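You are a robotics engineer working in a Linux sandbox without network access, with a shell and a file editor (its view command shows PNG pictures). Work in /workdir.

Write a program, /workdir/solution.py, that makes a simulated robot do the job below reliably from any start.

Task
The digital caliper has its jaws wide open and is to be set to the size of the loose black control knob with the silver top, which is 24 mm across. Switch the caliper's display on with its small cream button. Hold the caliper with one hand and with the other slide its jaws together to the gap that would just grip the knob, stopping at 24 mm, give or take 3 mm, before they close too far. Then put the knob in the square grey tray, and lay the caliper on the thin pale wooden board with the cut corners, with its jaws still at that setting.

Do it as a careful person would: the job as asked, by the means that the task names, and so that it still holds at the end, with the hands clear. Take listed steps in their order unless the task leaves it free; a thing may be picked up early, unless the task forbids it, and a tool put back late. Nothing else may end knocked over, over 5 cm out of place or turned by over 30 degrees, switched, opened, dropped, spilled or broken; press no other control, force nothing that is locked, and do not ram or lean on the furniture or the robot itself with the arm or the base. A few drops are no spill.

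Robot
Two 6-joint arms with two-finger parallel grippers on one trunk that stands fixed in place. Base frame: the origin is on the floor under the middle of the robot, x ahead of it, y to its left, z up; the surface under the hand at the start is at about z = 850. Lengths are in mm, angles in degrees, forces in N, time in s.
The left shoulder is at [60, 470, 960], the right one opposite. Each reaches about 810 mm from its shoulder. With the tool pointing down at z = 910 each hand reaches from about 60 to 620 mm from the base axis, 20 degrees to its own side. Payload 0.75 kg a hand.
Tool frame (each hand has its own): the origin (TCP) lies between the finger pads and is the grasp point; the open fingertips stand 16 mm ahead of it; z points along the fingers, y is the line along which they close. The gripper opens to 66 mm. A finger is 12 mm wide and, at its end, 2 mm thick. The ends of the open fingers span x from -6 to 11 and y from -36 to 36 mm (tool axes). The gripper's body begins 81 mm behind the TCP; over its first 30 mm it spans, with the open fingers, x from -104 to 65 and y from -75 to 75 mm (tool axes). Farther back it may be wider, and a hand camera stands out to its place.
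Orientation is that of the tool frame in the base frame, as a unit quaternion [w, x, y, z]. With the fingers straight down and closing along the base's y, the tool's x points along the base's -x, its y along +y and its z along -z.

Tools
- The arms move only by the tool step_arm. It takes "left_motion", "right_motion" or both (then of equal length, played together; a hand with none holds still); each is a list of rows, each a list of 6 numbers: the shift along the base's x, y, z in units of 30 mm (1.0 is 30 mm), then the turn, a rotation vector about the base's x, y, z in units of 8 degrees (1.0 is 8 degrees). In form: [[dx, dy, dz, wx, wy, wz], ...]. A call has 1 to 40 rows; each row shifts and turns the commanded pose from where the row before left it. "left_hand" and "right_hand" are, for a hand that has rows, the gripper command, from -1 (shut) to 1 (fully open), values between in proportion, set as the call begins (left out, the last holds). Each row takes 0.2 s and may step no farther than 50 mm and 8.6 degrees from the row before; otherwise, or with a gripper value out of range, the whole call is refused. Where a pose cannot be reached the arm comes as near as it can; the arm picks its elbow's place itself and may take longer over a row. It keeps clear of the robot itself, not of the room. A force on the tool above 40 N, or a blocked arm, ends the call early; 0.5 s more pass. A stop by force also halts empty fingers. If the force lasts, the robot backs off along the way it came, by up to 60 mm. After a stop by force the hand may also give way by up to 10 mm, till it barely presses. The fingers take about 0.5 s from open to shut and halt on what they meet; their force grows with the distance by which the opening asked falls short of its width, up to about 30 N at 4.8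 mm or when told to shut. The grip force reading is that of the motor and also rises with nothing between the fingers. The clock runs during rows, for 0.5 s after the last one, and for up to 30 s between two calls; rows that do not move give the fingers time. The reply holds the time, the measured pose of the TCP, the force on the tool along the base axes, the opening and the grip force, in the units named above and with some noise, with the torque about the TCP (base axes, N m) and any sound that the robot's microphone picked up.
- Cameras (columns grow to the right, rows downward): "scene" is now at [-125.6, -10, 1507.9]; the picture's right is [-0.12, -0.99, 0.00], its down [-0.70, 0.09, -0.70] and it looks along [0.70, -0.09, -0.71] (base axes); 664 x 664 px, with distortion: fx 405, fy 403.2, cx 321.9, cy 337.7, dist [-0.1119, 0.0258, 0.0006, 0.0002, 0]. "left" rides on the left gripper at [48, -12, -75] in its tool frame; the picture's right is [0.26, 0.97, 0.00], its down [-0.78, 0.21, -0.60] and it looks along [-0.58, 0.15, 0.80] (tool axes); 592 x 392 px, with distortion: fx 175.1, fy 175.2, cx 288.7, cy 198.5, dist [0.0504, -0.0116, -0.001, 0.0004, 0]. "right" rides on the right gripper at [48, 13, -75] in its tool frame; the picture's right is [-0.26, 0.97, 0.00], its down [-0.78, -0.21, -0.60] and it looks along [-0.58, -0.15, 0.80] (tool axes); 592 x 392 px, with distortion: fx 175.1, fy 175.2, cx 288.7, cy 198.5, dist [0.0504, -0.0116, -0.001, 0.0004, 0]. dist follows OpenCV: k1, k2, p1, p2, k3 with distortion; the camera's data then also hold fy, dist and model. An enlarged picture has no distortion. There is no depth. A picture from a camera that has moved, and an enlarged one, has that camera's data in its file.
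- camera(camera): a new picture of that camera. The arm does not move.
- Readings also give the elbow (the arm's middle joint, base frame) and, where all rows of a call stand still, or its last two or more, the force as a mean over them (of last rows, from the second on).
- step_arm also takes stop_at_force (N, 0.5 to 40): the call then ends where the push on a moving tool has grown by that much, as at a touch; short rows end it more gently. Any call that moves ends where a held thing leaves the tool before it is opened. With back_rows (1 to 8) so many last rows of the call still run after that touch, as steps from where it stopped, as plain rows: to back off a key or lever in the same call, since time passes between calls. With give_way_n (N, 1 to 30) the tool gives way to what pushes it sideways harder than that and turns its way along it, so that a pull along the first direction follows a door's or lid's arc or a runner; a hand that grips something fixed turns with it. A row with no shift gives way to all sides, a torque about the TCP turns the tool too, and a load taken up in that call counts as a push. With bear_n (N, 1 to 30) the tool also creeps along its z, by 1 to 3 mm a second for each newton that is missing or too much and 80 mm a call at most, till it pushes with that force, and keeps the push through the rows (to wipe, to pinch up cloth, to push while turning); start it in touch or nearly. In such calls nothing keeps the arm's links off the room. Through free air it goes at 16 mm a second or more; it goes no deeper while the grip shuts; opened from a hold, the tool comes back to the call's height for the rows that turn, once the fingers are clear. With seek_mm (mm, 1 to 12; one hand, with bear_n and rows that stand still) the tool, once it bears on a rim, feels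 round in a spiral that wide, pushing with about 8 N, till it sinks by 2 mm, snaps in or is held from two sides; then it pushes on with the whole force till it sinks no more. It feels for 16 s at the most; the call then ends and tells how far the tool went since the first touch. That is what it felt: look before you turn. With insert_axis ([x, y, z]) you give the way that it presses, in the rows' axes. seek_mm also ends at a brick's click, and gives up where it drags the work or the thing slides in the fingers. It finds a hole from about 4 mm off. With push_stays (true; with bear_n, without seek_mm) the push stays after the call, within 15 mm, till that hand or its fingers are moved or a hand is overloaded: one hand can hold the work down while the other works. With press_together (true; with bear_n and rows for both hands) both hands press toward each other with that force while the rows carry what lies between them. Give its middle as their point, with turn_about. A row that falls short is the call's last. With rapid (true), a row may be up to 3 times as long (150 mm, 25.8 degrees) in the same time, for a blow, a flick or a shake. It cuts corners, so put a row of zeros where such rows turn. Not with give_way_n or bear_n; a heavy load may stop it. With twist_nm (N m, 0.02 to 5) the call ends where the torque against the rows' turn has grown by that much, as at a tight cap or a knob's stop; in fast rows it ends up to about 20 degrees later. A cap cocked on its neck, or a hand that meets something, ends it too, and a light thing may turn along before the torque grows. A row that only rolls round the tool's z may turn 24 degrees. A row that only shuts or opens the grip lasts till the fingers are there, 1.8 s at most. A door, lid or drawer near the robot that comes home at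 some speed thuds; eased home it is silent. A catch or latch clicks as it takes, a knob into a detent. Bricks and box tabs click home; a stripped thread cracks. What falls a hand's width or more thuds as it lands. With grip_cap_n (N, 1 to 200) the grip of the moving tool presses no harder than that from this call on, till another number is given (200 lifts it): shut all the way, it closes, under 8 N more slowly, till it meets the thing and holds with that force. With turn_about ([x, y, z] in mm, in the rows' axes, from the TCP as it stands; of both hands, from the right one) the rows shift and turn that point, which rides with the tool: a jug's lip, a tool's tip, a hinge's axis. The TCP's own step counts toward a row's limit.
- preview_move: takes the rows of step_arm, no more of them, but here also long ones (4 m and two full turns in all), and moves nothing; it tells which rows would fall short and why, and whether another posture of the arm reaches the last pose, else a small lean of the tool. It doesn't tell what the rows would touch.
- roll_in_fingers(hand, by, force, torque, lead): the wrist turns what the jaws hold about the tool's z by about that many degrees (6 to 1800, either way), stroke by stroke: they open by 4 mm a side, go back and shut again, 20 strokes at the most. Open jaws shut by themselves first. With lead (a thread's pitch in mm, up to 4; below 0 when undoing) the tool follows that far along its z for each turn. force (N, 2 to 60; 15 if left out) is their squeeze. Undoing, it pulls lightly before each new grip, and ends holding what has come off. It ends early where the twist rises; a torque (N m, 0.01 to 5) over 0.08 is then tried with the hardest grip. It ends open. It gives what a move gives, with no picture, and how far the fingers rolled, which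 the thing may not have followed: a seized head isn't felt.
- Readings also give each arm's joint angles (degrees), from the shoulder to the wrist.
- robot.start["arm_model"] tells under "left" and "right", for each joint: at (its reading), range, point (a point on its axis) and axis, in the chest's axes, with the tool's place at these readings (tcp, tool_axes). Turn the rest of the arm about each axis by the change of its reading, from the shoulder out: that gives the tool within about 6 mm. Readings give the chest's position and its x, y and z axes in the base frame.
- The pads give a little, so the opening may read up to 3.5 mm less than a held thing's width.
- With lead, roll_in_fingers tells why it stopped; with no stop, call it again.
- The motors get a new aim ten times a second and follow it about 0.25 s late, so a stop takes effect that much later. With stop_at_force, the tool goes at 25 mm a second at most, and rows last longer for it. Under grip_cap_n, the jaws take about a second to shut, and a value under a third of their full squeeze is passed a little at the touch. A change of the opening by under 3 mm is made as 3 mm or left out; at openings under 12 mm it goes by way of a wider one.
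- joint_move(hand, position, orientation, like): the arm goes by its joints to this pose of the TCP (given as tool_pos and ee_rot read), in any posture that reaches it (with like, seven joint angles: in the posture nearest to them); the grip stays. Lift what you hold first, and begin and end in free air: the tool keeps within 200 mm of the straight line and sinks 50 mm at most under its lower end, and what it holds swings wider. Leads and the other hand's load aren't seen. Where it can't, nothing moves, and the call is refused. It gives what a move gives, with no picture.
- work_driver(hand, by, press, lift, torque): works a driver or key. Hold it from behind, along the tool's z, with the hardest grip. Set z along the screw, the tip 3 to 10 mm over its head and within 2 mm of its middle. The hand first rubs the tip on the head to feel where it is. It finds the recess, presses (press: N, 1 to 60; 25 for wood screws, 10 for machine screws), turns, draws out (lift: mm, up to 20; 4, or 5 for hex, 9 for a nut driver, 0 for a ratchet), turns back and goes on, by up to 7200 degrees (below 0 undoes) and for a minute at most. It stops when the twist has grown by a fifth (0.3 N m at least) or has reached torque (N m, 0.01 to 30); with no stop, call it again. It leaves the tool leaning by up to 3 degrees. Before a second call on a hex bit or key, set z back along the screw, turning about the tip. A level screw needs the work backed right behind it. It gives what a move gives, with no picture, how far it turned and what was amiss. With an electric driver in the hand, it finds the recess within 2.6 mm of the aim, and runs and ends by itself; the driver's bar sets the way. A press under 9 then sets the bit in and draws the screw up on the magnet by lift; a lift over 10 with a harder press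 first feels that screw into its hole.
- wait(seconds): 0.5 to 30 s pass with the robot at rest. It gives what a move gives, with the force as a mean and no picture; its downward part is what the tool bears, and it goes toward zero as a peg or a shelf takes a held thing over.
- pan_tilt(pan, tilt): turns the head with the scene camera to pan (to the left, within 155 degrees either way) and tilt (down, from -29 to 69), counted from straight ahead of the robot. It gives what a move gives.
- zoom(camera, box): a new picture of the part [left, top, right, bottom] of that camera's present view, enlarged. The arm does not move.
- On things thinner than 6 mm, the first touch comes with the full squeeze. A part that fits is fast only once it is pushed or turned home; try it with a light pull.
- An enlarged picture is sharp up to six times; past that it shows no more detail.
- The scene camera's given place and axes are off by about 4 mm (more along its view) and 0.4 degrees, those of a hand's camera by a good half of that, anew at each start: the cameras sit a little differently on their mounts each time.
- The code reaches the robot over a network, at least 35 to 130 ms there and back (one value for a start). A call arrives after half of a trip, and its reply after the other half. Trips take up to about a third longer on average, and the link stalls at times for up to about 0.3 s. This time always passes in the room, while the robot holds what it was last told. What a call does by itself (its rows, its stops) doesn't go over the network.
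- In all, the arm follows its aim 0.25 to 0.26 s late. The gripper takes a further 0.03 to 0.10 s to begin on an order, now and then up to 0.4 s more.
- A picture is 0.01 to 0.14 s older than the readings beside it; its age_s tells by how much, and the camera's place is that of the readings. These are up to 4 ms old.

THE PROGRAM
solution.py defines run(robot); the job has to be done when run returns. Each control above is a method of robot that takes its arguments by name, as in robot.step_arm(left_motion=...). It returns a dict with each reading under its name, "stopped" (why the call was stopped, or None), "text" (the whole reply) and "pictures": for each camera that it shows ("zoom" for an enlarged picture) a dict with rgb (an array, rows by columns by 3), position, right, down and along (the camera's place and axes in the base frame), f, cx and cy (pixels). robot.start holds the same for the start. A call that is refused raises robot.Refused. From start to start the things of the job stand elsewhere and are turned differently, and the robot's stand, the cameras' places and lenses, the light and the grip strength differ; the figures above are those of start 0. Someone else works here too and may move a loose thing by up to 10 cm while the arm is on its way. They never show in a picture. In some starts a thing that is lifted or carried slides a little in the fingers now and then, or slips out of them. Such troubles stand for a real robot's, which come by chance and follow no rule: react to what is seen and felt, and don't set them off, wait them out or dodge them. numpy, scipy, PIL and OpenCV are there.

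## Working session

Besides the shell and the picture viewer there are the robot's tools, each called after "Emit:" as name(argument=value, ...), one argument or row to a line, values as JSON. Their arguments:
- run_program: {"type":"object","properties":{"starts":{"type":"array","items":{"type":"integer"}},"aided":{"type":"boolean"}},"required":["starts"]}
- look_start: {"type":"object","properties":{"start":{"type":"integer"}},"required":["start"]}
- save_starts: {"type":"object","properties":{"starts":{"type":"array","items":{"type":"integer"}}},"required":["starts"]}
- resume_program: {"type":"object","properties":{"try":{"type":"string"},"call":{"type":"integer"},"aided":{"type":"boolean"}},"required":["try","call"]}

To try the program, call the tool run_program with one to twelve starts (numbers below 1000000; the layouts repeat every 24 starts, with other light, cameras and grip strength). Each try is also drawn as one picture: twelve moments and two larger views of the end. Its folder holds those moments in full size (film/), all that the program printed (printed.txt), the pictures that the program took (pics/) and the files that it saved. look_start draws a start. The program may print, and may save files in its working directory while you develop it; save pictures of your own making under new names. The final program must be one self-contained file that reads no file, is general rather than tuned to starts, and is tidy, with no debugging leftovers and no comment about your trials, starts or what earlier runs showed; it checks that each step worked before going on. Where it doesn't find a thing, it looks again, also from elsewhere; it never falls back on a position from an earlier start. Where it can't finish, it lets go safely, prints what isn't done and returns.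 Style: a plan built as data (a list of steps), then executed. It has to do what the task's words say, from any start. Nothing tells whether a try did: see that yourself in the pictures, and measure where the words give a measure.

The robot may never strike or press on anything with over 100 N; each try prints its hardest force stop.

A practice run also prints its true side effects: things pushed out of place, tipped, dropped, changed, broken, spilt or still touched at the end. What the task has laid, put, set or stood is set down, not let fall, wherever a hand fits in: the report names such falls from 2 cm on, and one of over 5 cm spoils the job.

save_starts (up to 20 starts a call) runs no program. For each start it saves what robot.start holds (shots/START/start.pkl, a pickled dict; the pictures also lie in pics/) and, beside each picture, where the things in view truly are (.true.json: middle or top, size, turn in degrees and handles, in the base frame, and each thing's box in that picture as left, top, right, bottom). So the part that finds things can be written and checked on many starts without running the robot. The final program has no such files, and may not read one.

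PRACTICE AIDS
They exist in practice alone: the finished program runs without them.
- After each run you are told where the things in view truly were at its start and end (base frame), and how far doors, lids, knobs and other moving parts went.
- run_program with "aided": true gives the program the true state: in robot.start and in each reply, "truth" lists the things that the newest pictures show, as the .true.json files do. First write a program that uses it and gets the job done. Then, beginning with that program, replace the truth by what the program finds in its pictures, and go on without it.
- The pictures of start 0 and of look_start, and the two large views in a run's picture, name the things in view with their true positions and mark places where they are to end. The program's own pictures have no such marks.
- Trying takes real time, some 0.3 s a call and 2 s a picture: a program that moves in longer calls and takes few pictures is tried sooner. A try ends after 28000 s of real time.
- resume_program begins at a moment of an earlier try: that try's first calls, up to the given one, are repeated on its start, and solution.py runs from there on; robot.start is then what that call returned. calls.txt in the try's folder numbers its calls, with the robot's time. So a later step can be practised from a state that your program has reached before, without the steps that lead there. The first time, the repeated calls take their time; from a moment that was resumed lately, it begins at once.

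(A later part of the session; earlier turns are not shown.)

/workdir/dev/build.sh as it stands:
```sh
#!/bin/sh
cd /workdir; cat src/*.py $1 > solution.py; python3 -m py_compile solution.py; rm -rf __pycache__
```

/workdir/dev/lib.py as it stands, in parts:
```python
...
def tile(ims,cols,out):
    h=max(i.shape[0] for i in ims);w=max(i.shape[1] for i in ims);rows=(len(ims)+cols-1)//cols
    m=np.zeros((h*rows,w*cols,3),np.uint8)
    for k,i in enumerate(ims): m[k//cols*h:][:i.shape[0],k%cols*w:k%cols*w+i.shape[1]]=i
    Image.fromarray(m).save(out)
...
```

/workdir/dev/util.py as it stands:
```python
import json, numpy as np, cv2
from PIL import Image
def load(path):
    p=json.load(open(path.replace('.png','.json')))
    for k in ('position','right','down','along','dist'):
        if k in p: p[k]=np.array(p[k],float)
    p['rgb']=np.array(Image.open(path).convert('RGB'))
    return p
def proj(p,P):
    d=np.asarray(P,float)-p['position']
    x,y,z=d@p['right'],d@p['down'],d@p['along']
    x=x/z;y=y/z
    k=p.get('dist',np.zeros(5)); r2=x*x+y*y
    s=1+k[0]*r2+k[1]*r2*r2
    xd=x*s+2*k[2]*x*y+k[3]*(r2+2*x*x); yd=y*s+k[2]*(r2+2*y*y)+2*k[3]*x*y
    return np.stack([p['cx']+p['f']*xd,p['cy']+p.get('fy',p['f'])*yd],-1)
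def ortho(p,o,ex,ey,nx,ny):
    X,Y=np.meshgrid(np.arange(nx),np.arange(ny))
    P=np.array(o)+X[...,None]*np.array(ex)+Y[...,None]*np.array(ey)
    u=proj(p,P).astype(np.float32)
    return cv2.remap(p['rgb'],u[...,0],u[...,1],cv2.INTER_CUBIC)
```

Emit:
run_program(
  starts=[1008,1009,1010,1011,1012,1013,1014,1015,1016,1017,1018,1019],
)

```text
start 1008: the program ran to its end; ended at 279 s after 153 calls; force stops 0; side effects: none; picture: runs/022_start1008/film.png
truly, at the start (base frame, mm): digital caliper middle [347.0, -24.0, 853.0], turned -90.0 degrees; caliper slider middle [359.0, -20.0, 857.0], slid to 70.0 (shut 0.0, open 149.0); spare control knob middle [450.0, 100.0, 857.0], turned -90.0 degrees; grey tray top [480.0, 200.0, 854.0], turned -90.0 degrees; maple cover blank middle [291.0, -307.0, 854.0], turned 19.0 degrees; grey tray middle [480.0, 200.0, 862.0], turned -90.0 degrees; pot nut spanner middle [480.0, 325.0, 851.0], turned -88.0 degrees; white guitar pick middle [528.0, 295.0, 851.0], turned -86.0 degrees; soldering jig middle [540.0, 20.0, 864.0], turned -75.0 degrees; orange guitar pick middle [528.0, 335.0, 851.0], turned -122.0 degrees; amplifier volume knob middle [720.0, 278.0, 1053.0], turned to 0.0 degrees (shut 0.0, open 300.0); silver jack plug middle [708.0, 324.0, 1053.0], turned -90.0 degrees; steel bridge plate middle [645.0, 10.0, 857.0], turned -98.0 degrees
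truly, at the end (base frame, mm): caliper power button middle [308.0, -280.0, 872.0], slid to -0.0 (shut 0.0, open 1.0); digital caliper middle [285.0, -321.0, 861.0], turned -117.0 degrees; caliper slider middle [317.0, -282.0, 864.0], slid to 24.8 (shut 0.0, open 149.0); spare control knob middle [478.0, 198.0, 861.0], turned -85.0 degrees; grey tray top [481.0, 199.0, 854.0], turned -90.0 degrees; maple cover blank middle [291.0, -307.0, 854.0], turned 19.0 degrees; spare guitar neck middle [505.0, -453.0, 863.0], turned -90.0 degrees; pot nut spanner middle [480.0, 325.0, 851.0], turned -88.0 degrees; brass wire brush middle [532.0, 519.0, 862.0], turned -98.0 degrees; kitchen scale tare button middle [594.0, -425.0, 869.0], slid to -0.0 (shut 0.0, open 2.0); orange guitar pick middle [528.0, 335.0, 851.0], turned -122.0 degrees; long fret stone middle [575.0, -535.0, 856.0], turned -86.0 degrees; white guitar pick middle [528.0, 295.0, 851.0], turned -86.0 degrees; grey tray middle [481.0, 199.0, 862.0], turned -90.0 degrees; yoghurt cup middle [584.0, 594.0, 877.0], turned -160.0 degrees; green screwdriver middle [568.0, -695.0, 858.0], turned -85.0 degrees
truly, parts that move: caliper slider slides from 0 (shut) to 149 (open) mm: 70 at the start, 24.8 to 74.8 on the way, 24.8 at the end; amplifier volume knob turns from 0 (shut) to 300 (open) degrees: 0 at the start, 0 to 0 on the way, 0 at the end; filter pointer knob turns from 0 (shut) to 150 (open) degrees: 135 at the start, 135 to 135 on the way, 135 at the end; bass tone knob turns from 0 (shut) to 300 (open) degrees: 250 at the start, 250 to 250 on the way, 250 at the end; kitchen scale tare button slides from 0 (shut) to 2 (open) mm: -0 at the start, -0 to -0 on the way, -0 at the end; caliper power button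 slides from 0 (shut) to 1 (open) mm: -0 at the start, -0 to 1 on the way, -0 at the end
Next: switch the caliper's display on.
Next: slide the jaws to the knob's size.
Next: put the knob in the tray.
Next: lay the caliper on the board.
The job is done.

start 1009: the program ran to its end; ended at 370 s after 203 calls; force stops 0; side effects: none; picture: runs/022_start1009/film.png
truly, at the start (base frame, mm): digital caliper middle [331.0, -18.0, 853.0], turned -95.0 degrees; caliper slider middle [342.0, -15.0, 857.0], slid to 70.0 (shut 0.0, open 149.0); spare control knob middle [449.0, 92.0, 857.0], turned 19.0 degrees; grey tray top [552.0, 136.0, 854.0], turned -113.0 degrees; maple cover blank middle [357.0, -356.0, 854.0], turned 4.0 degrees; pot nut spanner middle [480.0, 275.0, 851.0], turned -88.0 degrees; soldering jig middle [540.0, -30.0, 864.0], turned -75.0 degrees; grey tray middle [552.0, 136.0, 862.0], turned -113.0 degrees; white guitar pick middle [528.0, 245.0, 851.0], turned -85.0 degrees; orange guitar pick middle [528.0, 285.0, 851.0], turned -121.0 degrees
truly, at the end (base frame, mm): caliper power button middle [374.0, -341.0, 872.0], slid to -0.0 (shut 0.0, open 1.0); digital caliper middle [342.0, -376.0, 861.0], turned -130.0 degrees; caliper slider middle [382.0, -345.0, 864.0], slid to 23.6 (shut 0.0, open 149.0); spare control knob middle [557.0, 135.0, 861.0], turned 21.0 degrees; grey tray top [552.0, 136.0, 854.0], turned -113.0 degrees; maple cover blank middle [357.0, -356.0, 854.0], turned 4.0 degrees; spare guitar neck middle [505.0, -503.0, 863.0], turned -90.0 degrees; brass wire brush middle [532.0, 469.0, 862.0], turned -97.0 degrees; pot nut spanner middle [480.0, 275.0, 851.0], turned -88.0 degrees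; kitchen scale tare button middle [594.0, -475.0, 869.0], slid to -0.0 (shut 0.0, open 2.0); orange guitar pick middle [528.0, 285.0, 851.0], turned -121.0 degrees; long fret stone middle [575.0, -585.0, 856.0], turned -86.0 degrees; yoghurt cup middle [584.0, 545.0, 877.0], turned -160.0 degrees; plastic template middle [308.0, 610.0, 731.0], turned -90.0 degrees; white guitar pick middle [528.0, 245.0, 851.0], turned -85.0 degrees; white plastic strip middle [278.0, 686.0, 730.0], turned -90.0 degrees
truly, parts that move: caliper slider slides from 0 (shut) to 149 (open) mm: 70 at the start, 23.5 to 73.3 on the way, 23.6 at the end; kitchen scale tare button slides from 0 (shut) to 2 (open) mm: -0 at the start, -0 to -0 on the way, -0 at the end; caliper power button slides from 0 (shut) to 1 (open) mm: -0 at the start, -0 to 1 on the way, -0 at the end; amplifier power switch turns from -22 (shut) to 22 (open) degrees: -22 at the start, -22 to -22 on the way, -22 at the end; amplifier volume knob turns from 0 (shut) to 300 (open) degrees: 0 at the start, 0 to 0 on the way, 0 at the end; filter pointer knob turns from 0 (shut) to 150 (open) degrees: 135 at the start, 135 to 135 on the way, 135 at the end
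Next: switch the caliper's display on.
Beginning again: the caliper is not where it was.
Next: switch the caliper's display on.
Next: slide the jaws to the knob's size.
Next: slide the jaws to the knob's size.
Next: put the knob in the tray.
Next: lay the caliper on the board.
The job is done.

start 1010: the program ran to its end; ended at 298 s after 161 calls; force stops 0; side effects: none; picture: runs/022_start1010/film.png
truly, at the start (base frame, mm): digital caliper middle [397.0, -24.0, 853.0], turned -90.0 degrees; caliper slider middle [409.0, -20.0, 857.0], slid to 70.0 (shut 0.0, open 149.0); spare control knob middle [500.0, 100.0, 857.0], turned -90.0 degrees; grey tray top [572.0, 193.0, 854.0], turned 97.0 degrees; maple cover blank middle [425.0, -248.0, 854.0], turned -121.0 degrees; grey tray middle [572.0, 193.0, 862.0], turned 97.0 degrees; soldering jig middle [590.0, 20.0, 864.0], turned -75.0 degrees; pot nut spanner middle [530.0, 325.0, 851.0], turned -88.0 degrees; white guitar pick middle [578.0, 295.0, 851.0], turned -86.0 degrees
truly, at the end (base frame, mm): caliper power button middle [440.0, -214.0, 872.0], slid to -0.0 (shut 0.0, open 1.0); digital caliper middle [414.0, -252.0, 861.0], turned -121.0 degrees; caliper slider middle [448.0, -216.0, 864.0], slid to 25.0 (shut 0.0, open 149.0); spare control knob middle [578.0, 196.0, 861.0], turned -87.0 degrees; grey tray top [572.0, 193.0, 854.0], turned 97.0 degrees; maple cover blank middle [426.0, -248.0, 854.0], turned -121.0 degrees; spare guitar neck middle [555.0, -453.0, 863.0], turned -90.0 degrees; pot nut spanner middle [530.0, 325.0, 851.0], turned -88.0 degrees; brass wire brush middle [582.0, 519.0, 862.0], turned -98.0 degrees; orange guitar pick middle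 [578.0, 335.0, 851.0], turned -122.0 degrees; white guitar pick middle [578.0, 295.0, 851.0], turned -86.0 degrees; long fret stone middle [625.0, -535.0, 856.0], turned -86.0 degrees; kitchen scale tare button middle [644.0, -425.0, 869.0], slid to -0.0 (shut 0.0, open 2.0); plastic template middle [359.0, 660.0, 731.0], turned -90.0 degrees; yoghurt cup middle [634.0, 594.0, 877.0], turned -160.0 degrees; green screwdriver middle [618.0, -695.0, 858.0], turned -85.0 degrees
truly, parts that move: caliper slider slides from 0 (shut) to 149 (open) mm: 70 at the start, 25 to 72.8 on the way, 25 at the end; filter pointer knob turns from 0 (shut) to 150 (open) degrees: 135 at the start, 135 to 135 on the way, 135 at the end; kitchen scale tare button slides from 0 (shut) to 2 (open) mm: -0 at the start, -0 to -0 on the way, -0 at the end; caliper power button slides from 0 (shut) to 1 (open) mm: -0 at the start, -0 to 1 on the way, -0 at the end; amplifier volume knob turns from 0 (shut) to 300 (open) degrees: 0 at the start, 0 to 0 on the way, 0 at the end; amplifier power switch turns from -22 (shut) to 22 (open) degrees: -22 at the start, -22 to -22 on the way, -22 at the end
Next: switch the caliper's display on.
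Next: slide the jaws to the knob's size.
Next: put the knob in the tray.
Beginning again: the knob is not where it was.
Next: put the knob in the tray.
Next: lay the caliper on the board.
The job is done.

start 1011: the program ran to its end; ended at 305 s after 161 calls; force stops 0; side effects: none; picture: runs/022_start1011/film.png
truly, at the start (base frame, mm): digital caliper middle [341.0, -47.0, 853.0], turned -99.0 degrees; caliper slider middle [353.0, -45.0, 857.0], slid to 70.0 (shut 0.0, open 149.0); spare control knob middle [450.0, 50.0, 857.0], turned -90.0 degrees; grey tray top [475.0, 139.0, 854.0], turned -15.0 degrees; maple cover blank middle [264.0, -272.0, 854.0], turned 155.0 degrees; grey tray middle [475.0, 139.0, 862.0], turned -15.0 degrees; pot nut spanner middle [480.0, 275.0, 851.0], turned -88.0 degrees; soldering jig middle [540.0, -30.0, 864.0], turned -75.0 degrees; white guitar pick middle [528.0, 245.0, 851.0], turned -86.0 degrees; orange guitar pick middle [528.0, 285.0, 851.0], turned -122.0 degrees
truly, at the end (base frame, mm): caliper power button middle [245.0, -246.0, 872.0], slid to -0.0 (shut 0.0, open 1.0); digital caliper middle [270.0, -285.0, 861.0], turned -54.0 degrees; caliper slider middle [250.0, -239.0, 864.0], slid to 24.7 (shut 0.0, open 149.0); spare control knob middle [481.0, 136.0, 861.0], turned -93.0 degrees; grey tray top [475.0, 139.0, 854.0], turned -15.0 degrees; maple cover blank middle [265.0, -271.0, 854.0], turned 155.0 degrees; spare guitar neck middle [505.0, -503.0, 863.0], turned -90.0 degrees; brass wire brush middle [532.0, 469.0, 862.0], turned -98.0 degrees; pot nut spanner middle [480.0, 275.0, 851.0], turned -88.0 degrees; kitchen scale tare button middle [594.0, -475.0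, 869.0], slid to -0.0 (shut 0.0, open 2.0); orange guitar pick middle [528.0, 285.0, 851.0], turned -122.0 degrees; yoghurt cup middle [584.0, 544.0, 877.0], turned -160.0 degrees; long fret stone middle [575.0, -585.0, 856.0], turned -86.0 degrees; white guitar pick middle [528.0, 245.0, 851.0], turned -86.0 degrees; plastic template middle [309.0, 610.0, 731.0], turned -90.0 degrees; grey tray middle [475.0, 139.0, 862.0], turned -15.0 degrees
truly, parts that move: caliper slider slides from 0 (shut) to 149 (open) mm: 70 at the start, 24.7 to 74.9 on the way, 24.7 at the end; filter pointer knob turns from 0 (shut) to 150 (open) degrees: 135 at the start, 135 to 135 on the way, 135 at the end; bass tone knob turns from 0 (shut) to 300 (open) degrees: 250 at the start, 250 to 250 on the way, 250 at the end; kitchen scale tare button slides from 0 (shut) to 2 (open) mm: -0 at the start, -0 to -0 on the way, -0 at the end; caliper power button slides from 0 (shut) to 1 (open) mm: -0 at the start, -0 to 1 on the way, -0 at the end; amplifier volume knob turns from 0 (shut) to 300 (open) degrees: 0 at the start, 0 to 0 on the way, 0 at the end
Next: switch the caliper's display on.
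Next: switch the caliper's display on.
Next: slide the jaws to the knob's size.
Next: put the knob in the tray.
Next: lay the caliper on the board.
The job is done.

start 1012: the program ran to its end; ended at 278 s after 156 calls; force stops 0; side effects: none; picture: runs/022_start1012/film.png
truly, at the start (base frame, mm): digital caliper middle [397.0, -24.0, 853.0], turned -90.0 degrees; caliper slider middle [409.0, -20.0, 857.0], slid to 70.0 (shut 0.0, open 149.0); spare control knob middle [500.0, 100.0, 857.0], turned -90.0 degrees; grey tray top [548.0, 196.0, 854.0], turned 8.0 degrees; maple cover blank middle [341.0, -304.0, 854.0], turned 147.0 degrees; grey tray middle [548.0, 196.0, 862.0], turned 8.0 degrees; soldering jig middle [590.0, 20.0, 864.0], turned -75.0 degrees; pot nut spanner middle [530.0, 325.0, 851.0], turned -88.0 degrees; white guitar pick middle [578.0, 295.0, 851.0], turned -86.0 degrees
truly, at the end (base frame, mm): caliper power button middle [330.0, -271.0, 872.0], slid to -0.0 (shut 0.0, open 1.0); digital caliper middle [348.0, -314.0, 861.0], turned -64.0 degrees; caliper slider middle [337.0, -265.0, 864.0], slid to 24.4 (shut 0.0, open 149.0); spare control knob middle [555.0, 193.0, 861.0], turned -86.0 degrees; grey tray top [548.0, 196.0, 854.0], turned 8.0 degrees; maple cover blank middle [341.0, -303.0, 854.0], turned 147.0 degrees; spare guitar neck middle [555.0, -453.0, 863.0], turned -90.0 degrees; pot nut spanner middle [530.0, 325.0, 851.0], turned -88.0 degrees; brass wire brush middle [582.0, 519.0, 862.0], turned -98.0 degrees; orange guitar pick middle [578.0, 335.0, 851.0], turned -122.0 degrees; white guitar pick middle [578.0, 295.0, 851.0], turned -86.0 degrees; kitchen scale tare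 button middle [644.0, -425.0, 869.0], slid to -0.0 (shut 0.0, open 2.0); long fret stone middle [625.0, -535.0, 856.0], turned -86.0 degrees; plastic template middle [359.0, 660.0, 731.0], turned -90.0 degrees; grey tray middle [548.0, 196.0, 862.0], turned 8.0 degrees; yoghurt cup middle [634.0, 594.0, 877.0], turned -160.0 degrees
truly, parts that move: caliper slider slides from 0 (shut) to 149 (open) mm: 70 at the start, 24.4 to 70.6 on the way, 24.4 at the end; caliper power button slides from 0 (shut) to 1 (open) mm: -0 at the start, -0 to 1 on the way, -0 at the end; amplifier volume knob turns from 0 (shut) to 300 (open) degrees: 0 at the start, 0 to 0 on the way, 0 at the end; kitchen scale tare button slides from 0 (shut) to 2 (open) mm: -0 at the start, -0 to -0 on the way, -0 at the end
Next: switch the caliper's display on.
Next: slide the jaws to the knob's size.
Next: put the knob in the tray.
Next: lay the caliper on the board.
The job is done.

start 1013: the program ran to its end; ended at 276 s after 151 calls; force stops 0; side effects: spare knob tipped; picture: runs/022_start1013/film.png
truly, at the start (base frame, mm): digital caliper middle [348.0, 26.0, 853.0], turned -90.0 degrees; caliper slider middle [359.0, 30.0, 857.0], slid to 70.0 (shut 0.0, open 149.0); spare control knob middle [450.0, 150.0, 857.0], turned -90.0 degrees; grey tray top [457.0, 251.0, 854.0], turned 7.0 degrees; maple cover blank middle [327.0, -227.0, 854.0], turned 10.0 degrees; grey tray middle [457.0, 251.0, 862.0], turned 7.0 degrees; soldering jig middle [540.0, 70.0, 864.0], turned -75.0 degrees; pot nut spanner middle [480.0, 375.0, 851.0], turned -88.0 degrees; white guitar pick middle [528.0, 345.0, 851.0], turned -85.0 degrees; orange guitar pick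 middle [528.0, 385.0, 851.0], turned -121.0 degrees; amplifier volume knob middle [720.0, 328.0, 1053.0], turned to 0.0 degrees (shut 0.0, open 300.0); silver jack plug middle [708.0, 374.0, 1053.0], turned -90.0 degrees
truly, at the end (base frame, mm): caliper power button middle [343.0, -193.0, 872.0], slid to -0.0 (shut 0.0, open 1.0); digital caliper middle [315.0, -231.0, 861.0], turned -125.0 degrees; caliper slider middle [352.0, -196.0, 864.0], slid to 24.1 (shut 0.0, open 149.0); spare control knob middle [489.0, 234.0, 861.0], turned -66.0 degrees; grey tray top [458.0, 251.0, 854.0], turned 7.0 degrees; maple cover blank middle [327.0, -227.0, 854.0], turned 10.0 degrees; spare guitar neck middle [505.0, -403.0, 863.0], turned -90.0 degrees; pot nut spanner middle [480.0, 375.0, 851.0], turned -88.0 degrees; orange guitar pick middle [528.0, 385.0, 851.0], turned -121.0 degrees; grey tray middle [458.0, 251.0, 862.0], turned 7.0 degrees; white guitar pick middle [528.0, 345.0, 851.0], turned -85.0 degrees; brass wire brush middle [532.0, 569.0, 862.0], turned -97.0 degrees; long fret stone middle [575.0, -485.0, 856.0], turned -86.0 degrees; kitchen scale tare button middle [594.0, -375.0, 869.0], slid to -0.0 (shut 0.0, open 2.0); green screwdriver middle [568.0, -645.0, 858.0], turned -85.0 degrees; orange screwdriver middle [613.0, -635.0, 858.0], turned -85.0 degrees
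truly, parts that move: caliper slider slides from 0 (shut) to 149 (open) mm: 70 at the start, 24.1 to 75.5 on the way, 24.1 at the end; amplifier volume knob turns from 0 (shut) to 300 (open) degrees: 0 at the start, 0 to 0 on the way, 0 at the end; filter pointer knob turns from 0 (shut) to 150 (open) degrees: 135 at the start, 135 to 135 on the way, 135 at the end; kitchen scale tare button slides from 0 (shut) to 2 (open) mm: -0 at the start, -0 to -0 on the way, -0 at the end; caliper power button slides from 0 (shut) to 1 (open) mm: -0 at the start, -0 to 1 on the way, -0 at the end
Next: switch the caliper's display on.
Next: slide the jaws to the knob's size.
Next: put the knob in the tray.
Beginning again: the knob is not where it was.
Next: put the knob in the tray.
Beginning again: stopped in row 7 (left hand): the held thing left the tool; the commanded pose is now the measured one.
Next: lay the caliper on the board.
The job is done.

start 1014: the program ran to its end; ended at 373 s after 199 calls; force stops 0; side effects: none; picture: runs/022_start1014/film.png
truly, at the start (base frame, mm): digital caliper middle [363.0, 74.0, 853.0], turned 1.0 degrees; caliper slider middle [359.0, 85.0, 857.0], slid to 70.0 (shut 0.0, open 149.0); spare control knob middle [450.0, 140.0, 857.0], turned 152.0 degrees; grey tray top [506.0, 245.0, 854.0], turned 155.0 degrees; maple cover blank middle [372.0, -290.0, 854.0], turned -101.0 degrees; grey tray middle [506.0, 245.0, 862.0], turned 155.0 degrees; pot nut spanner middle [480.0, 375.0, 851.0], turned -88.0 degrees; soldering jig middle [540.0, 70.0, 864.0], turned -75.0 degrees; white guitar pick middle [528.0, 345.0, 851.0], turned -86.0 degrees; orange guitar pick middle [528.0, 385.0, 851.0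], turned -122.0 degrees; steel bridge plate middle [645.0, 60.0, 857.0], turned -98.0 degrees; amplifier volume knob middle [720.0, 328.0, 1053.0], turned to 0.0 degrees (shut 0.0, open 300.0)
truly, at the end (base frame, mm): caliper power button middle [381.0, -256.0, 872.0], slid to -0.0 (shut 0.0, open 1.0); digital caliper middle [371.0, -302.0, 861.0], turned -100.0 degrees; caliper slider middle [390.0, -255.0, 864.0], slid to 24.6 (shut 0.0, open 149.0); spare control knob middle [510.0, 246.0, 861.0], turned 156.0 degrees; grey tray top [506.0, 245.0, 854.0], turned 155.0 degrees; maple cover blank middle [372.0, -290.0, 854.0], turned -101.0 degrees; spare guitar neck middle [505.0, -403.0, 863.0], turned -90.0 degrees; pot nut spanner middle [480.0, 375.0, 851.0], turned -88.0 degrees; orange guitar pick middle [528.0, 385.0, 851.0], turned -122.0 degrees; white guitar pick middle [528.0, 345.0, 851.0], turned -86.0 degrees; brass wire brush middle [532.0, 569.0, 862.0], turned -98.0 degrees; long fret stone middle [575.0, -485.0, 856.0], turned -86.0 degrees; kitchen scale tare button middle [594.0, -375.0, 869.0], slid to -0.0 (shut 0.0, open 2.0); grey tray middle [506.0, 245.0, 862.0], turned 155.0 degrees; green screwdriver middle [568.0, -645.0, 858.0], turned -85.0 degrees; orange screwdriver middle [613.0, -635.0, 858.0], turned -85.0 degrees
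truly, parts that move: caliper slider slides from 0 (shut) to 149 (open) mm: 70 at the start, 24.6 to 74.5 on the way, 24.6 at the end; amplifier volume knob turns from 0 (shut) to 300 (open) degrees: 0 at the start, 0 to 0 on the way, 0 at the end; filter pointer knob turns from 0 (shut) to 150 (open) degrees: 135 at the start, 135 to 135 on the way, 135 at the end; kitchen scale tare button slides from 0 (shut) to 2 (open) mm: -0 at the start, -0 to -0 on the way, -0 at the end; caliper power button slides from 0 (shut) to 1 (open) mm: -0 at the start, -0 to 1 on the way, -0 at the end; amplifier power switch turns from -22 (shut) to 22 (open) degrees: -22 at the start, -22 to -22 on the way, -22 at the end
Next: switch the caliper's display on.
Next: slide the jaws to the knob's size.
Next: slide the jaws to the knob's size.
Next: put the knob in the tray.
Next: lay the caliper on the board.
Beginning again: the caliper is not where it was.
Next: lay the caliper on the board.
The job is done.

start 1015: the program ran to its end; ended at 265 s after 149 calls; force stops 0; side effects: none; picture: runs/022_start1015/film.png
truly, at the start (base frame, mm): digital caliper middle [397.0, -18.0, 853.0], turned -100.0 degrees; caliper slider middle [409.0, -16.0, 857.0], slid to 70.0 (shut 0.0, open 149.0); spare control knob middle [501.0, 80.0, 857.0], turned -32.0 degrees; grey tray top [545.0, 204.0, 854.0], turned 95.0 degrees; maple cover blank middle [347.0, -304.0, 854.0], turned -104.0 degrees; grey tray middle [545.0, 204.0, 862.0], turned 95.0 degrees; soldering jig middle [590.0, 20.0, 864.0], turned -75.0 degrees; pot nut spanner middle [530.0, 325.0, 851.0], turned -88.0 degrees; white guitar pick middle [578.0, 295.0, 851.0], turned -86.0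 degrees
truly, at the end (base frame, mm): caliper power button middle [350.0, -269.0, 872.0], slid to -0.0 (shut 0.0, open 1.0); digital caliper middle [337.0, -315.0, 861.0], turned -103.0 degrees; caliper slider middle [359.0, -269.0, 864.0], slid to 23.9 (shut 0.0, open 149.0); spare control knob middle [543.0, 203.0, 861.0], turned -21.0 degrees; grey tray top [544.0, 204.0, 854.0], turned 95.0 degrees; maple cover blank middle [347.0, -304.0, 854.0], turned -104.0 degrees; spare guitar neck middle [555.0, -453.0, 863.0], turned -90.0 degrees; pot nut spanner middle [530.0, 325.0, 851.0], turned -88.0 degrees; brass wire brush middle [582.0, 519.0, 862.0], turned -98.0 degrees; orange guitar pick middle [578.0, 335.0, 851.0], turned -122.0 degrees; white guitar pick middle [578.0, 295.0, 851.0], turned -86.0 degrees; kitchen scale tare button middle [644.0, -425.0, 869.0], slid to -0.0 (shut 0.0, open 2.0); long fret stone middle [625.0, -535.0, 856.0], turned -86.0 degrees; plastic template middle [359.0, 660.0, 731.0], turned -90.0 degrees; grey tray middle [544.0, 204.0, 862.0], turned 95.0 degrees; yoghurt cup middle [634.0, 594.0, 877.0], turned -160.0 degrees
truly, parts that move: caliper slider slides from 0 (shut) to 149 (open) mm: 70 at the start, 23.9 to 71.7 on the way, 23.9 at the end; filter pointer knob turns from 0 (shut) to 150 (open) degrees: 135 at the start, 135 to 135 on the way, 135 at the end; caliper power button slides from 0 (shut) to 1 (open) mm: -0 at the start, -0 to 1 on the way, -0 at the end; amplifier volume knob turns from 0 (shut) to 300 (open) degrees: 0 at the start, 0 to 0 on the way, 0 at the end; amplifier power switch turns from -22 (shut) to 22 (open) degrees: -22 at the start, -22 to -22 on the way, -22 at the end; kitchen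 scale tare button slides from 0 (shut) to 2 (open) mm: -0 at the start, -0 to -0 on the way, -0 at the end
Next: switch the caliper's display on.
Next: slide the jaws to the knob's size.
Next: put the knob in the tray.
Next: lay the caliper on the board.
The job is done.

start 1016: the program ran to its end; ended at 279 s after 152 calls; force stops 0; side effects: none; picture: runs/022_start1016/film.png
truly, at the start (base frame, mm): digital caliper middle [341.0, 41.0, 853.0], turned -80.0 degrees; caliper slider middle [351.0, 46.0, 857.0], slid to 70.0 (shut 0.0, open 149.0); spare control knob middle [456.0, 140.0, 857.0], turned 48.0 degrees; grey tray top [518.0, 244.0, 854.0], turned -106.0 degrees; maple cover blank middle [287.0, -208.0, 854.0], turned 0.0 degrees; soldering jig middle [540.0, 70.0, 864.0], turned -75.0 degrees; grey tray middle [518.0, 244.0, 862.0], turned -106.0 degrees; pot nut spanner middle [480.0, 375.0, 851.0], turned -88.0 degrees; white guitar pick middle [528.0, 345.0, 851.0], turned -86.0 degrees; steel bridge plate middle [645.0, 60.0, 857.0], turned -98.0 degrees
truly, at the end (base frame, mm): caliper power button middle [262.0, -177.0, 872.0], slid to -0.0 (shut 0.0, open 1.0); digital caliper middle [283.0, -220.0, 861.0], turned -61.0 degrees; caliper slider middle [268.0, -171.0, 864.0], slid to 23.8 (shut 0.0, open 149.0); spare control knob middle [520.0, 246.0, 861.0], turned 44.0 degrees; grey tray top [518.0, 244.0, 854.0], turned -106.0 degrees; maple cover blank middle [287.0, -208.0, 854.0], turned 0.0 degrees; spare guitar neck middle [505.0, -403.0, 863.0], turned -90.0 degrees; pot nut spanner middle [480.0, 375.0, 851.0], turned -88.0 degrees; orange guitar pick middle [528.0, 385.0, 851.0], turned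 -122.0 degrees; white guitar pick middle [528.0, 345.0, 851.0], turned -86.0 degrees; brass wire brush middle [532.0, 569.0, 862.0], turned -98.0 degrees; long fret stone middle [575.0, -485.0, 856.0], turned -86.0 degrees; kitchen scale tare button middle [594.0, -375.0, 869.0], slid to -0.0 (shut 0.0, open 2.0); grey tray middle [518.0, 244.0, 862.0], turned -106.0 degrees; green screwdriver middle [568.0, -645.0, 858.0], turned -85.0 degrees; yoghurt cup middle [584.0, 644.0, 877.0], turned -160.0 degrees
truly, parts that move: caliper slider slides from 0 (shut) to 149 (open) mm: 70 at the start, 23.8 to 74.1 on the way, 23.8 at the end; filter pointer knob turns from 0 (shut) to 150 (open) degrees: 135 at the start, 135 to 135 on the way, 135 at the end; amplifier volume knob turns from 0 (shut) to 300 (open) degrees: 0 at the start, 0 to 0 on the way, 0 at the end; caliper power button slides from 0 (shut) to 1 (open) mm: -0 at the start, -0 to 1 on the way, -0 at the end; amplifier power switch turns from -22 (shut) to 22 (open) degrees: -22 at the start, -22 to -22 on the way, -22 at the end; kitchen scale tare button slides from 0 (shut) to 2 (open) mm: -0 at the start, -0 to -0 on the way, -0 at the end
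Next: switch the caliper's display on.
Next: slide the jaws to the knob's size.
Next: put the knob in the tray.
Next: lay the caliper on the board.
The job is done.

start 1017: the program ran to its end; ended at 291 s after 158 calls; force stops 0; side effects: none; picture: runs/022_start1017/film.png
truly, at the start (base frame, mm): digital caliper middle [397.0, -24.0, 853.0], turned -90.0 degrees; caliper slider middle [409.0, -20.0, 857.0], slid to 70.0 (shut 0.0, open 149.0); spare control knob middle [497.0, 111.0, 857.0], turned 116.0 degrees; grey tray top [598.0, 165.0, 854.0], turned -72.0 degrees; maple cover blank middle [358.0, -245.0, 854.0], turned -111.0 degrees; grey tray middle [598.0, 165.0, 862.0], turned -72.0 degrees; soldering jig middle [590.0, 20.0, 864.0], turned -75.0 degrees; pot nut spanner middle [530.0, 325.0, 851.0], turned -88.0 degrees; white guitar pick middle [578.0, 295.0, 851.0], turned -86.0 degrees
truly, at the end (base frame, mm): caliper power button middle [373.0, -216.0, 872.0], slid to -0.0 (shut 0.0, open 1.0); digital caliper middle [353.0, -259.0, 861.0], turned -112.0 degrees; caliper slider middle [381.0, -218.0, 864.0], slid to 24.8 (shut 0.0, open 149.0); spare control knob middle [597.0, 167.0, 861.0], turned 110.0 degrees; grey tray top [598.0, 165.0, 854.0], turned -72.0 degrees; maple cover blank middle [362.0, -246.0, 854.0], turned -111.0 degrees; spare guitar neck middle [555.0, -453.0, 863.0], turned -90.0 degrees; pot nut spanner middle [530.0, 325.0, 851.0], turned -88.0 degrees; brass wire brush middle [582.0, 519.0, 862.0], turned -98.0 degrees; orange guitar pick middle [578.0, 335.0, 851.0], turned -122.0 degrees; long fret stone middle [625.0, -535.0, 856.0], turned -86.0 degrees; white guitar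 pick middle [578.0, 295.0, 851.0], turned -86.0 degrees; kitchen scale tare button middle [644.0, -425.0, 869.0], slid to -0.0 (shut 0.0, open 2.0); plastic template middle [359.0, 660.0, 731.0], turned -90.0 degrees; yoghurt cup middle [634.0, 594.0, 877.0], turned -160.0 degrees; green screwdriver middle [618.0, -695.0, 858.0], turned -85.0 degrees
truly, parts that move: caliper slider slides from 0 (shut) to 149 (open) mm: 70 at the start, 24.8 to 71.5 on the way, 24.8 at the end; filter pointer knob turns from 0 (shut) to 150 (open) degrees: 135 at the start, 135 to 135 on the way, 135 at the end; kitchen scale tare button slides from 0 (shut) to 2 (open) mm: -0 at the start, -0 to -0 on the way, -0 at the end; caliper power button slides from 0 (shut) to 1 (open) mm: -0 at the start, -0 to 1 on the way, -0 at the end; amplifier volume knob turns from 0 (shut) to 300 (open) degrees: 0 at the start, 0 to 0 on the way, 0 at the end
Next: switch the caliper's display on.
Next: slide the jaws to the knob's size.
Next: put the knob in the tray.
Beginning again: the knob is not where it was.
Next: put the knob in the tray.
Next: lay the caliper on the board.
The job is done.

start 1018: the program ran to its end; ended at 260 s after 147 calls; force stops 0; side effects: none; picture: runs/022_start1018/film.png
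truly, at the start (base frame, mm): digital caliper middle [348.0, 26.0, 853.0], turned -90.0 degrees; caliper slider middle [359.0, 30.0, 857.0], slid to 70.0 (shut 0.0, open 149.0); spare control knob middle [450.0, 150.0, 857.0], turned -90.0 degrees; grey tray top [475.0, 244.0, 854.0], turned 156.0 degrees; maple cover blank middle [341.0, -201.0, 854.0], turned 8.0 degrees; grey tray middle [475.0, 244.0, 862.0], turned 156.0 degrees; pot nut spanner middle [480.0, 375.0, 851.0], turned -88.0 degrees; soldering jig middle [540.0, 70.0, 864.0], turned -75.0 degrees; white guitar pick middle [528.0, 345.0, 851.0], turned -85.0 degrees; orange guitar pick middle [528.0, 385.0, 851.0], turned -121.0 degrees; amplifier volume knob middle [720.0, 328.0, 1053.0], turned to 0.0 degrees (shut 0.0, open 300.0)
truly, at the end (base frame, mm): caliper power button middle [357.0, -182.0, 872.0], slid to -0.0 (shut 0.0, open 1.0); digital caliper middle [326.0, -217.0, 861.0], turned -128.0 degrees; caliper slider middle [365.0, -185.0, 864.0], slid to 24.7 (shut 0.0, open 149.0); spare control knob middle [481.0, 238.0, 861.0], turned -91.0 degrees; grey tray top [475.0, 244.0, 854.0], turned 156.0 degrees; maple cover blank middle [341.0, -201.0, 854.0], turned 8.0 degrees; spare guitar neck middle [505.0, -403.0, 863.0], turned -90.0 degrees; pot nut spanner middle [480.0, 375.0, 851.0], turned -88.0 degrees; orange guitar pick middle [528.0, 385.0, 851.0], turned -121.0 degrees; white guitar pick middle [528.0, 345.0, 851.0], turned -85.0 degrees; brass wire brush middle [532.0, 569.0, 862.0], turned -97.0 degrees; grey tray middle [475.0, 244.0, 862.0], turned 156.0 degrees; long fret stone middle [575.0, -485.0, 856.0], turned -86.0 degrees; kitchen scale tare button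 middle [594.0, -375.0, 869.0], slid to -0.0 (shut 0.0, open 2.0); green screwdriver middle [568.0, -645.0, 858.0], turned -85.0 degrees; orange screwdriver middle [613.0, -635.0, 858.0], turned -85.0 degrees
truly, parts that move: caliper slider slides from 0 (shut) to 149 (open) mm: 70 at the start, 24.7 to 72.6 on the way, 24.7 at the end; amplifier volume knob turns from 0 (shut) to 300 (open) degrees: 0 at the start, 0 to 0 on the way, 0 at the end; filter pointer knob turns from 0 (shut) to 150 (open) degrees: 135 at the start, 135 to 135 on the way, 135 at the end; kitchen scale tare button slides from 0 (shut) to 2 (open) mm: -0 at the start, -0 to -0 on the way, -0 at the end; caliper power button slides from 0 (shut) to 1 (open) mm: -0 at the start, -0 to 1 on the way, -0 at the end
Next: switch the caliper's display on.
Next: slide the jaws to the knob's size.
Next: put the knob in the tray.
Next: lay the caliper on the board.
The job is done.

start 1019: the program ran to its end; ended at 351 s after 193 calls; force stops 0; side effects: none; picture: runs/022_start1019/film.png
truly, at the start (base frame, mm): digital caliper middle [396.0, -11.0, 853.0], turned -109.0 degrees; caliper slider middle [408.0, -11.0, 857.0], slid to 70.0 (shut 0.0, open 149.0); spare control knob middle [502.0, 88.0, 857.0], turned 115.0 degrees; grey tray top [546.0, 190.0, 854.0], turned 8.0 degrees; maple cover blank middle [430.0, -285.0, 854.0], turned -63.0 degrees; grey tray middle [546.0, 190.0, 862.0], turned 8.0 degrees; pot nut spanner middle [530.0, 325.0, 851.0], turned -88.0 degrees; white guitar pick middle [578.0, 295.0, 851.0], turned -86.0 degrees; soldering jig middle [590.0, 20.0, 864.0], turned -75.0 degrees; orange guitar pick middle [578.0, 335.0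, 851.0], turned -122.0 degrees
truly, at the end (base frame, mm): caliper power button middle [419.0, -249.0, 872.0], slid to -0.0 (shut 0.0, open 1.0); digital caliper middle [425.0, -296.0, 861.0], turned -80.0 degrees; caliper slider middle [427.0, -245.0, 864.0], slid to 24.2 (shut 0.0, open 149.0); spare control knob middle [546.0, 189.0, 861.0], turned 120.0 degrees; grey tray top [546.0, 190.0, 854.0], turned 8.0 degrees; maple cover blank middle [430.0, -285.0, 854.0], turned -63.0 degrees; spare guitar neck middle [555.0, -453.0, 863.0], turned -90.0 degrees; pot nut spanner middle [530.0, 325.0, 851.0], turned -88.0 degrees; brass wire brush middle [582.0, 519.0, 862.0], turned -98.0 degrees; orange guitar pick middle [578.0, 335.0, 851.0], turned -122.0 degrees; white guitar pick middle [578.0, 295.0, 851.0], turned -86.0 degrees; kitchen scale tare button middle [644.0, -425.0, 869.0], slid to -0.0 (shut 0.0, open 2.0); long fret stone middle [625.0, -535.0, 856.0], turned -86.0 degrees; plastic template middle [359.0, 660.0, 731.0], turned -90.0 degrees; grey tray middle [546.0, 190.0, 862.0], turned 8.0 degrees; yoghurt cup middle [634.0, 594.0, 877.0], turned -160.0 degrees
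truly, parts that move: caliper slider slides from 0 (shut) to 149 (open) mm: 70 at the start, 24.2 to 75.2 on the way, 24.2 at the end; filter pointer knob turns from 0 (shut) to 150 (open) degrees: 135 at the start, 135 to 135 on the way, 135 at the end; caliper power button slides from 0 (shut) to 1 (open) mm: -0 at the start, -0 to 1 on the way, -0 at the end; amplifier volume knob turns from 0 (shut) to 300 (open) degrees: 0 at the start, 0 to 0 on the way, 0 at the end; kitchen scale tare button slides from 0 (shut) to 2 (open) mm: -0 at the start, -0 to -0 on the way, -0 at the end
Next: switch the caliper's display on.
Next: switch the caliper's display on.
Next: switch the caliper's display on.
Next: slide the jaws to the knob's size.
Next: put the knob in the tray.
Next: lay the caliper on the board.
The job is done.
```

View /workdir/runs/022_start1013/film.png

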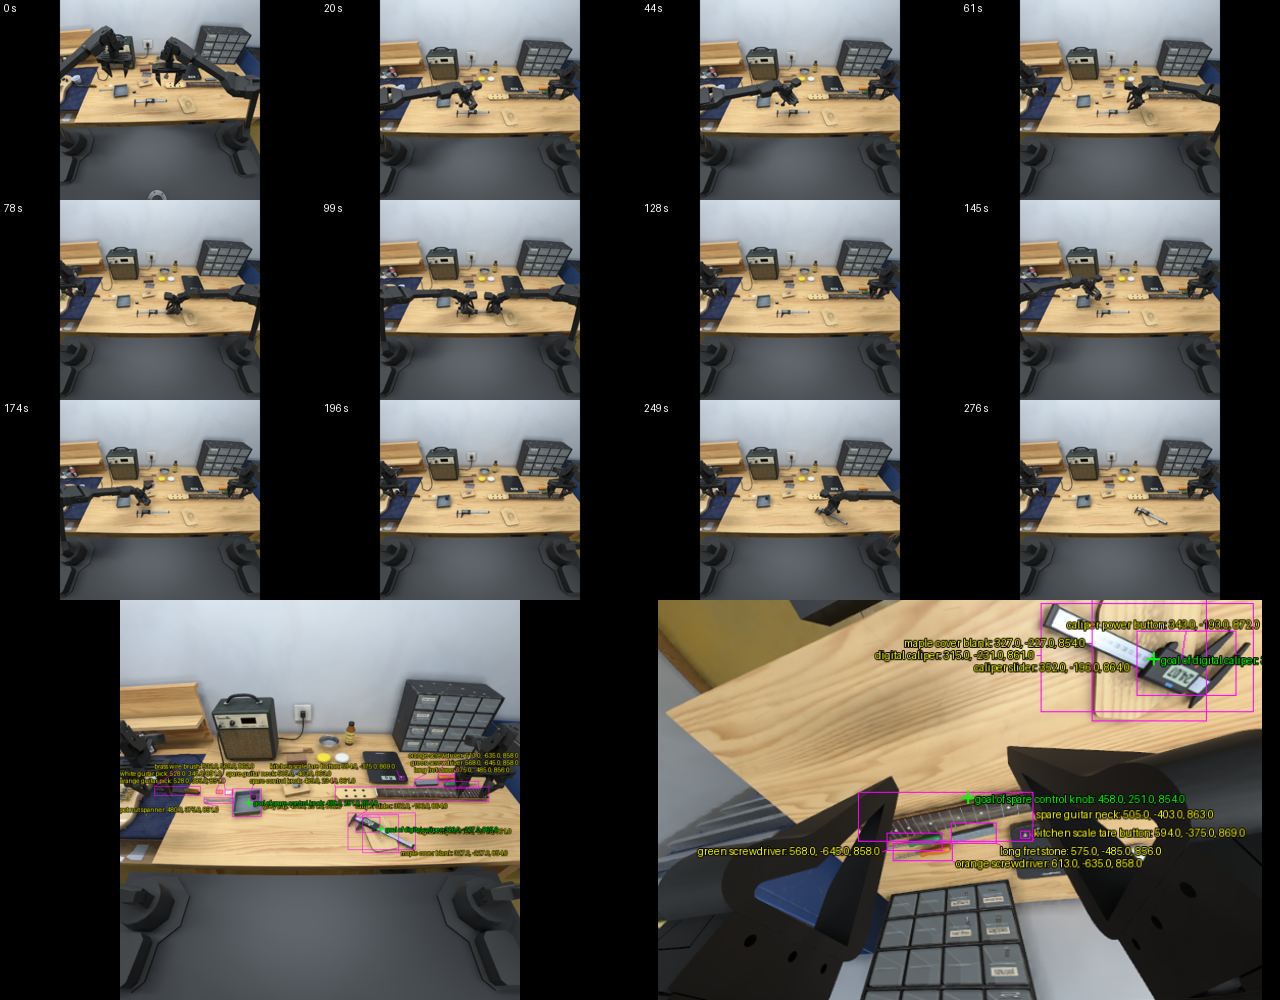

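```bash
cd /workdir; cp solution.py /tmp/solution_022.py; cut -c1-150 runs/022_start1013/calls.txt | sed -n 78,118p; ls runs/022_start1013/pics | grep png | tr '\n' ' '
```

```text
78 142.7 s step_arm
79 144.7 s step_arm
80 144.8 s camera
81 147.3 s step_arm
82 150.9 s step_arm
83 151.0 s camera
84 155.8 s zoom
85 158.1 s zoom
86 158.5 s zoom
87 164.6 s step_arm
88 166.4 s step_arm
89 166.5 s camera
90 168.1 s step_arm
91 170.1 s step_arm
92 170.2 s camera
93 172.7 s step_arm
94 173.9 s step_arm
95 175.1 s step_arm
96 176.3 s step_arm
97 177.5 s step_arm
98 179.0 s step_arm
99 181.0 s step_arm
100 183.4 s step_arm
101 185.8 s step_arm
102 188.2 s step_arm
103 189.2 s step_arm
104 191.4 s step_arm
105 194.5 s step_arm
106 195.5 s step_arm
107 195.6 s camera
108 200.3 s zoom
109 202.7 s zoom
110 203.2 s zoom
111 203.5 s zoom
112 203.7 s zoom
113 203.9 s zoom
114 204.1 s zoom
115 209.7 s zoom
116 218.0 s step_arm
117 220.0 s step_arm
118 220.1 s camera
000_left.png 000_right.png 000_scene.png 005_scene.png 006_zoom.png 010_left.png 014_left.png 033_scene.png 034_zoom.png 038_right.png 042_right.png 059_left.png 063_left.png 072_left.png 074_left.png 076_left.png 078_left.png 092_scene.png 093_zoom.png 094_zoom.png 096_zoom.png 100_left.png 103_scene.png 104_zoom.png 105_zoom.png 106_zoom.png 110_left.png 113_left.png 131_scene.png 132_zoom.png 133_zoom.png 134_zoom.png 135_zoom.png 136_zoom.png 137_zoom.png 138_zoom.png 139_zoom.png 143_right.png 147_right.png 171_scene.png 172_zoom.png 173_zoom.png 174_zoom.png 175_zoom.png 176_zoom.png 177_zoom.png 178_zoom.png 179_zoom.png 
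```

```bash
cd /workdir; python3 - <<'E'
exec(open('dev/lib.py').read())
r='runs/022_start1013/pics/'
ims=[np.array(Image.open(r+f).convert('RGB')) for f in ['104_zoom.png','132_zoom.png','113_left.png','110_left.png']]
tile(ims,2,'/tmp/m.png')
E
grep -h "left the tool" runs/*/printed.txt | cut -c1-110; grep -l "left the tool" runs/*/printed.txt
```

```text
[138] Beginning again: stopped in row 10 (right hand): the held thing left the tool; the commanded pose is now
[75] Beginning again: stopped in row 9 (right hand): the held thing left the tool; the commanded pose is now t
[136] Beginning again: stopped in row 9 (right hand): the held thing left the tool; the commanded pose is now 
[123] Beginning again: stopped in row 11 (right hand): the held thing left the tool; the commanded pose is now
Beginning again: stopped in row 7 (left hand): the held thing left the tool; the commanded pose is now the mea
runs/010_start1/printed.txt
runs/018_start17/printed.txt
runs/018_start25/printed.txt
runs/018_start34/printed.txt
runs/022_start1013/printed.txt
```

View /tmp/m.png

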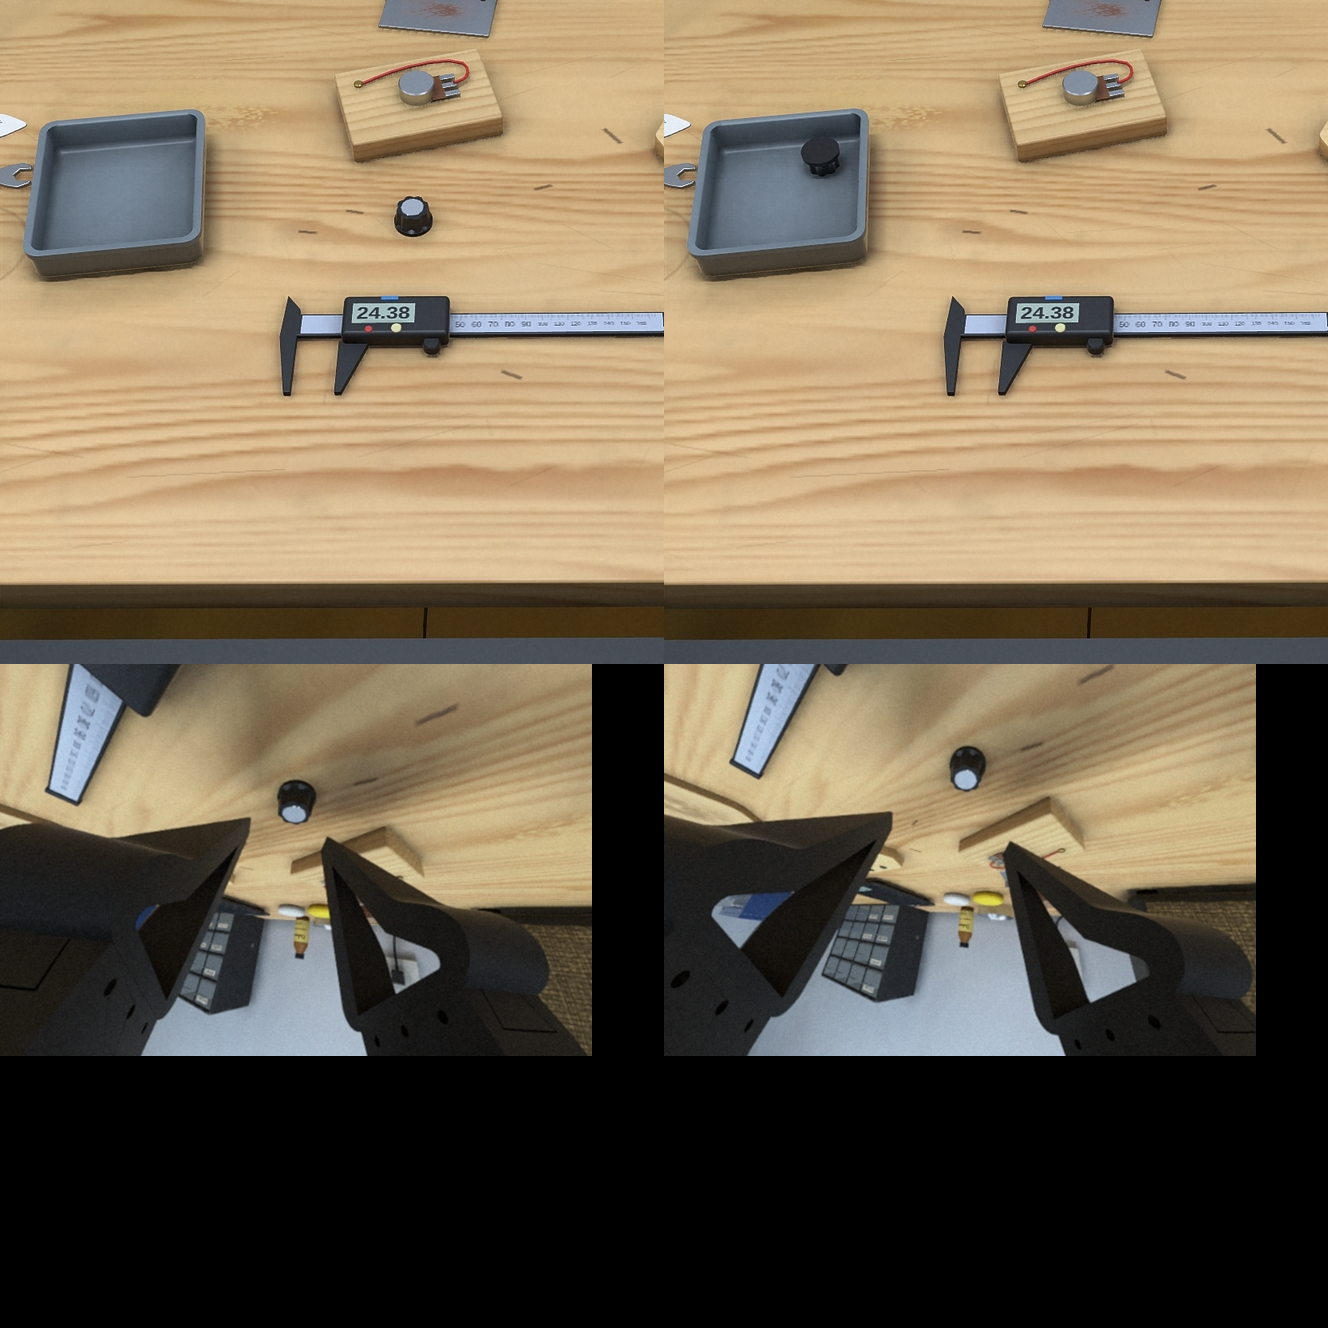

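```bash
cd /workdir; dev/build.sh dev/trace.py
```

```text
(no output)
```

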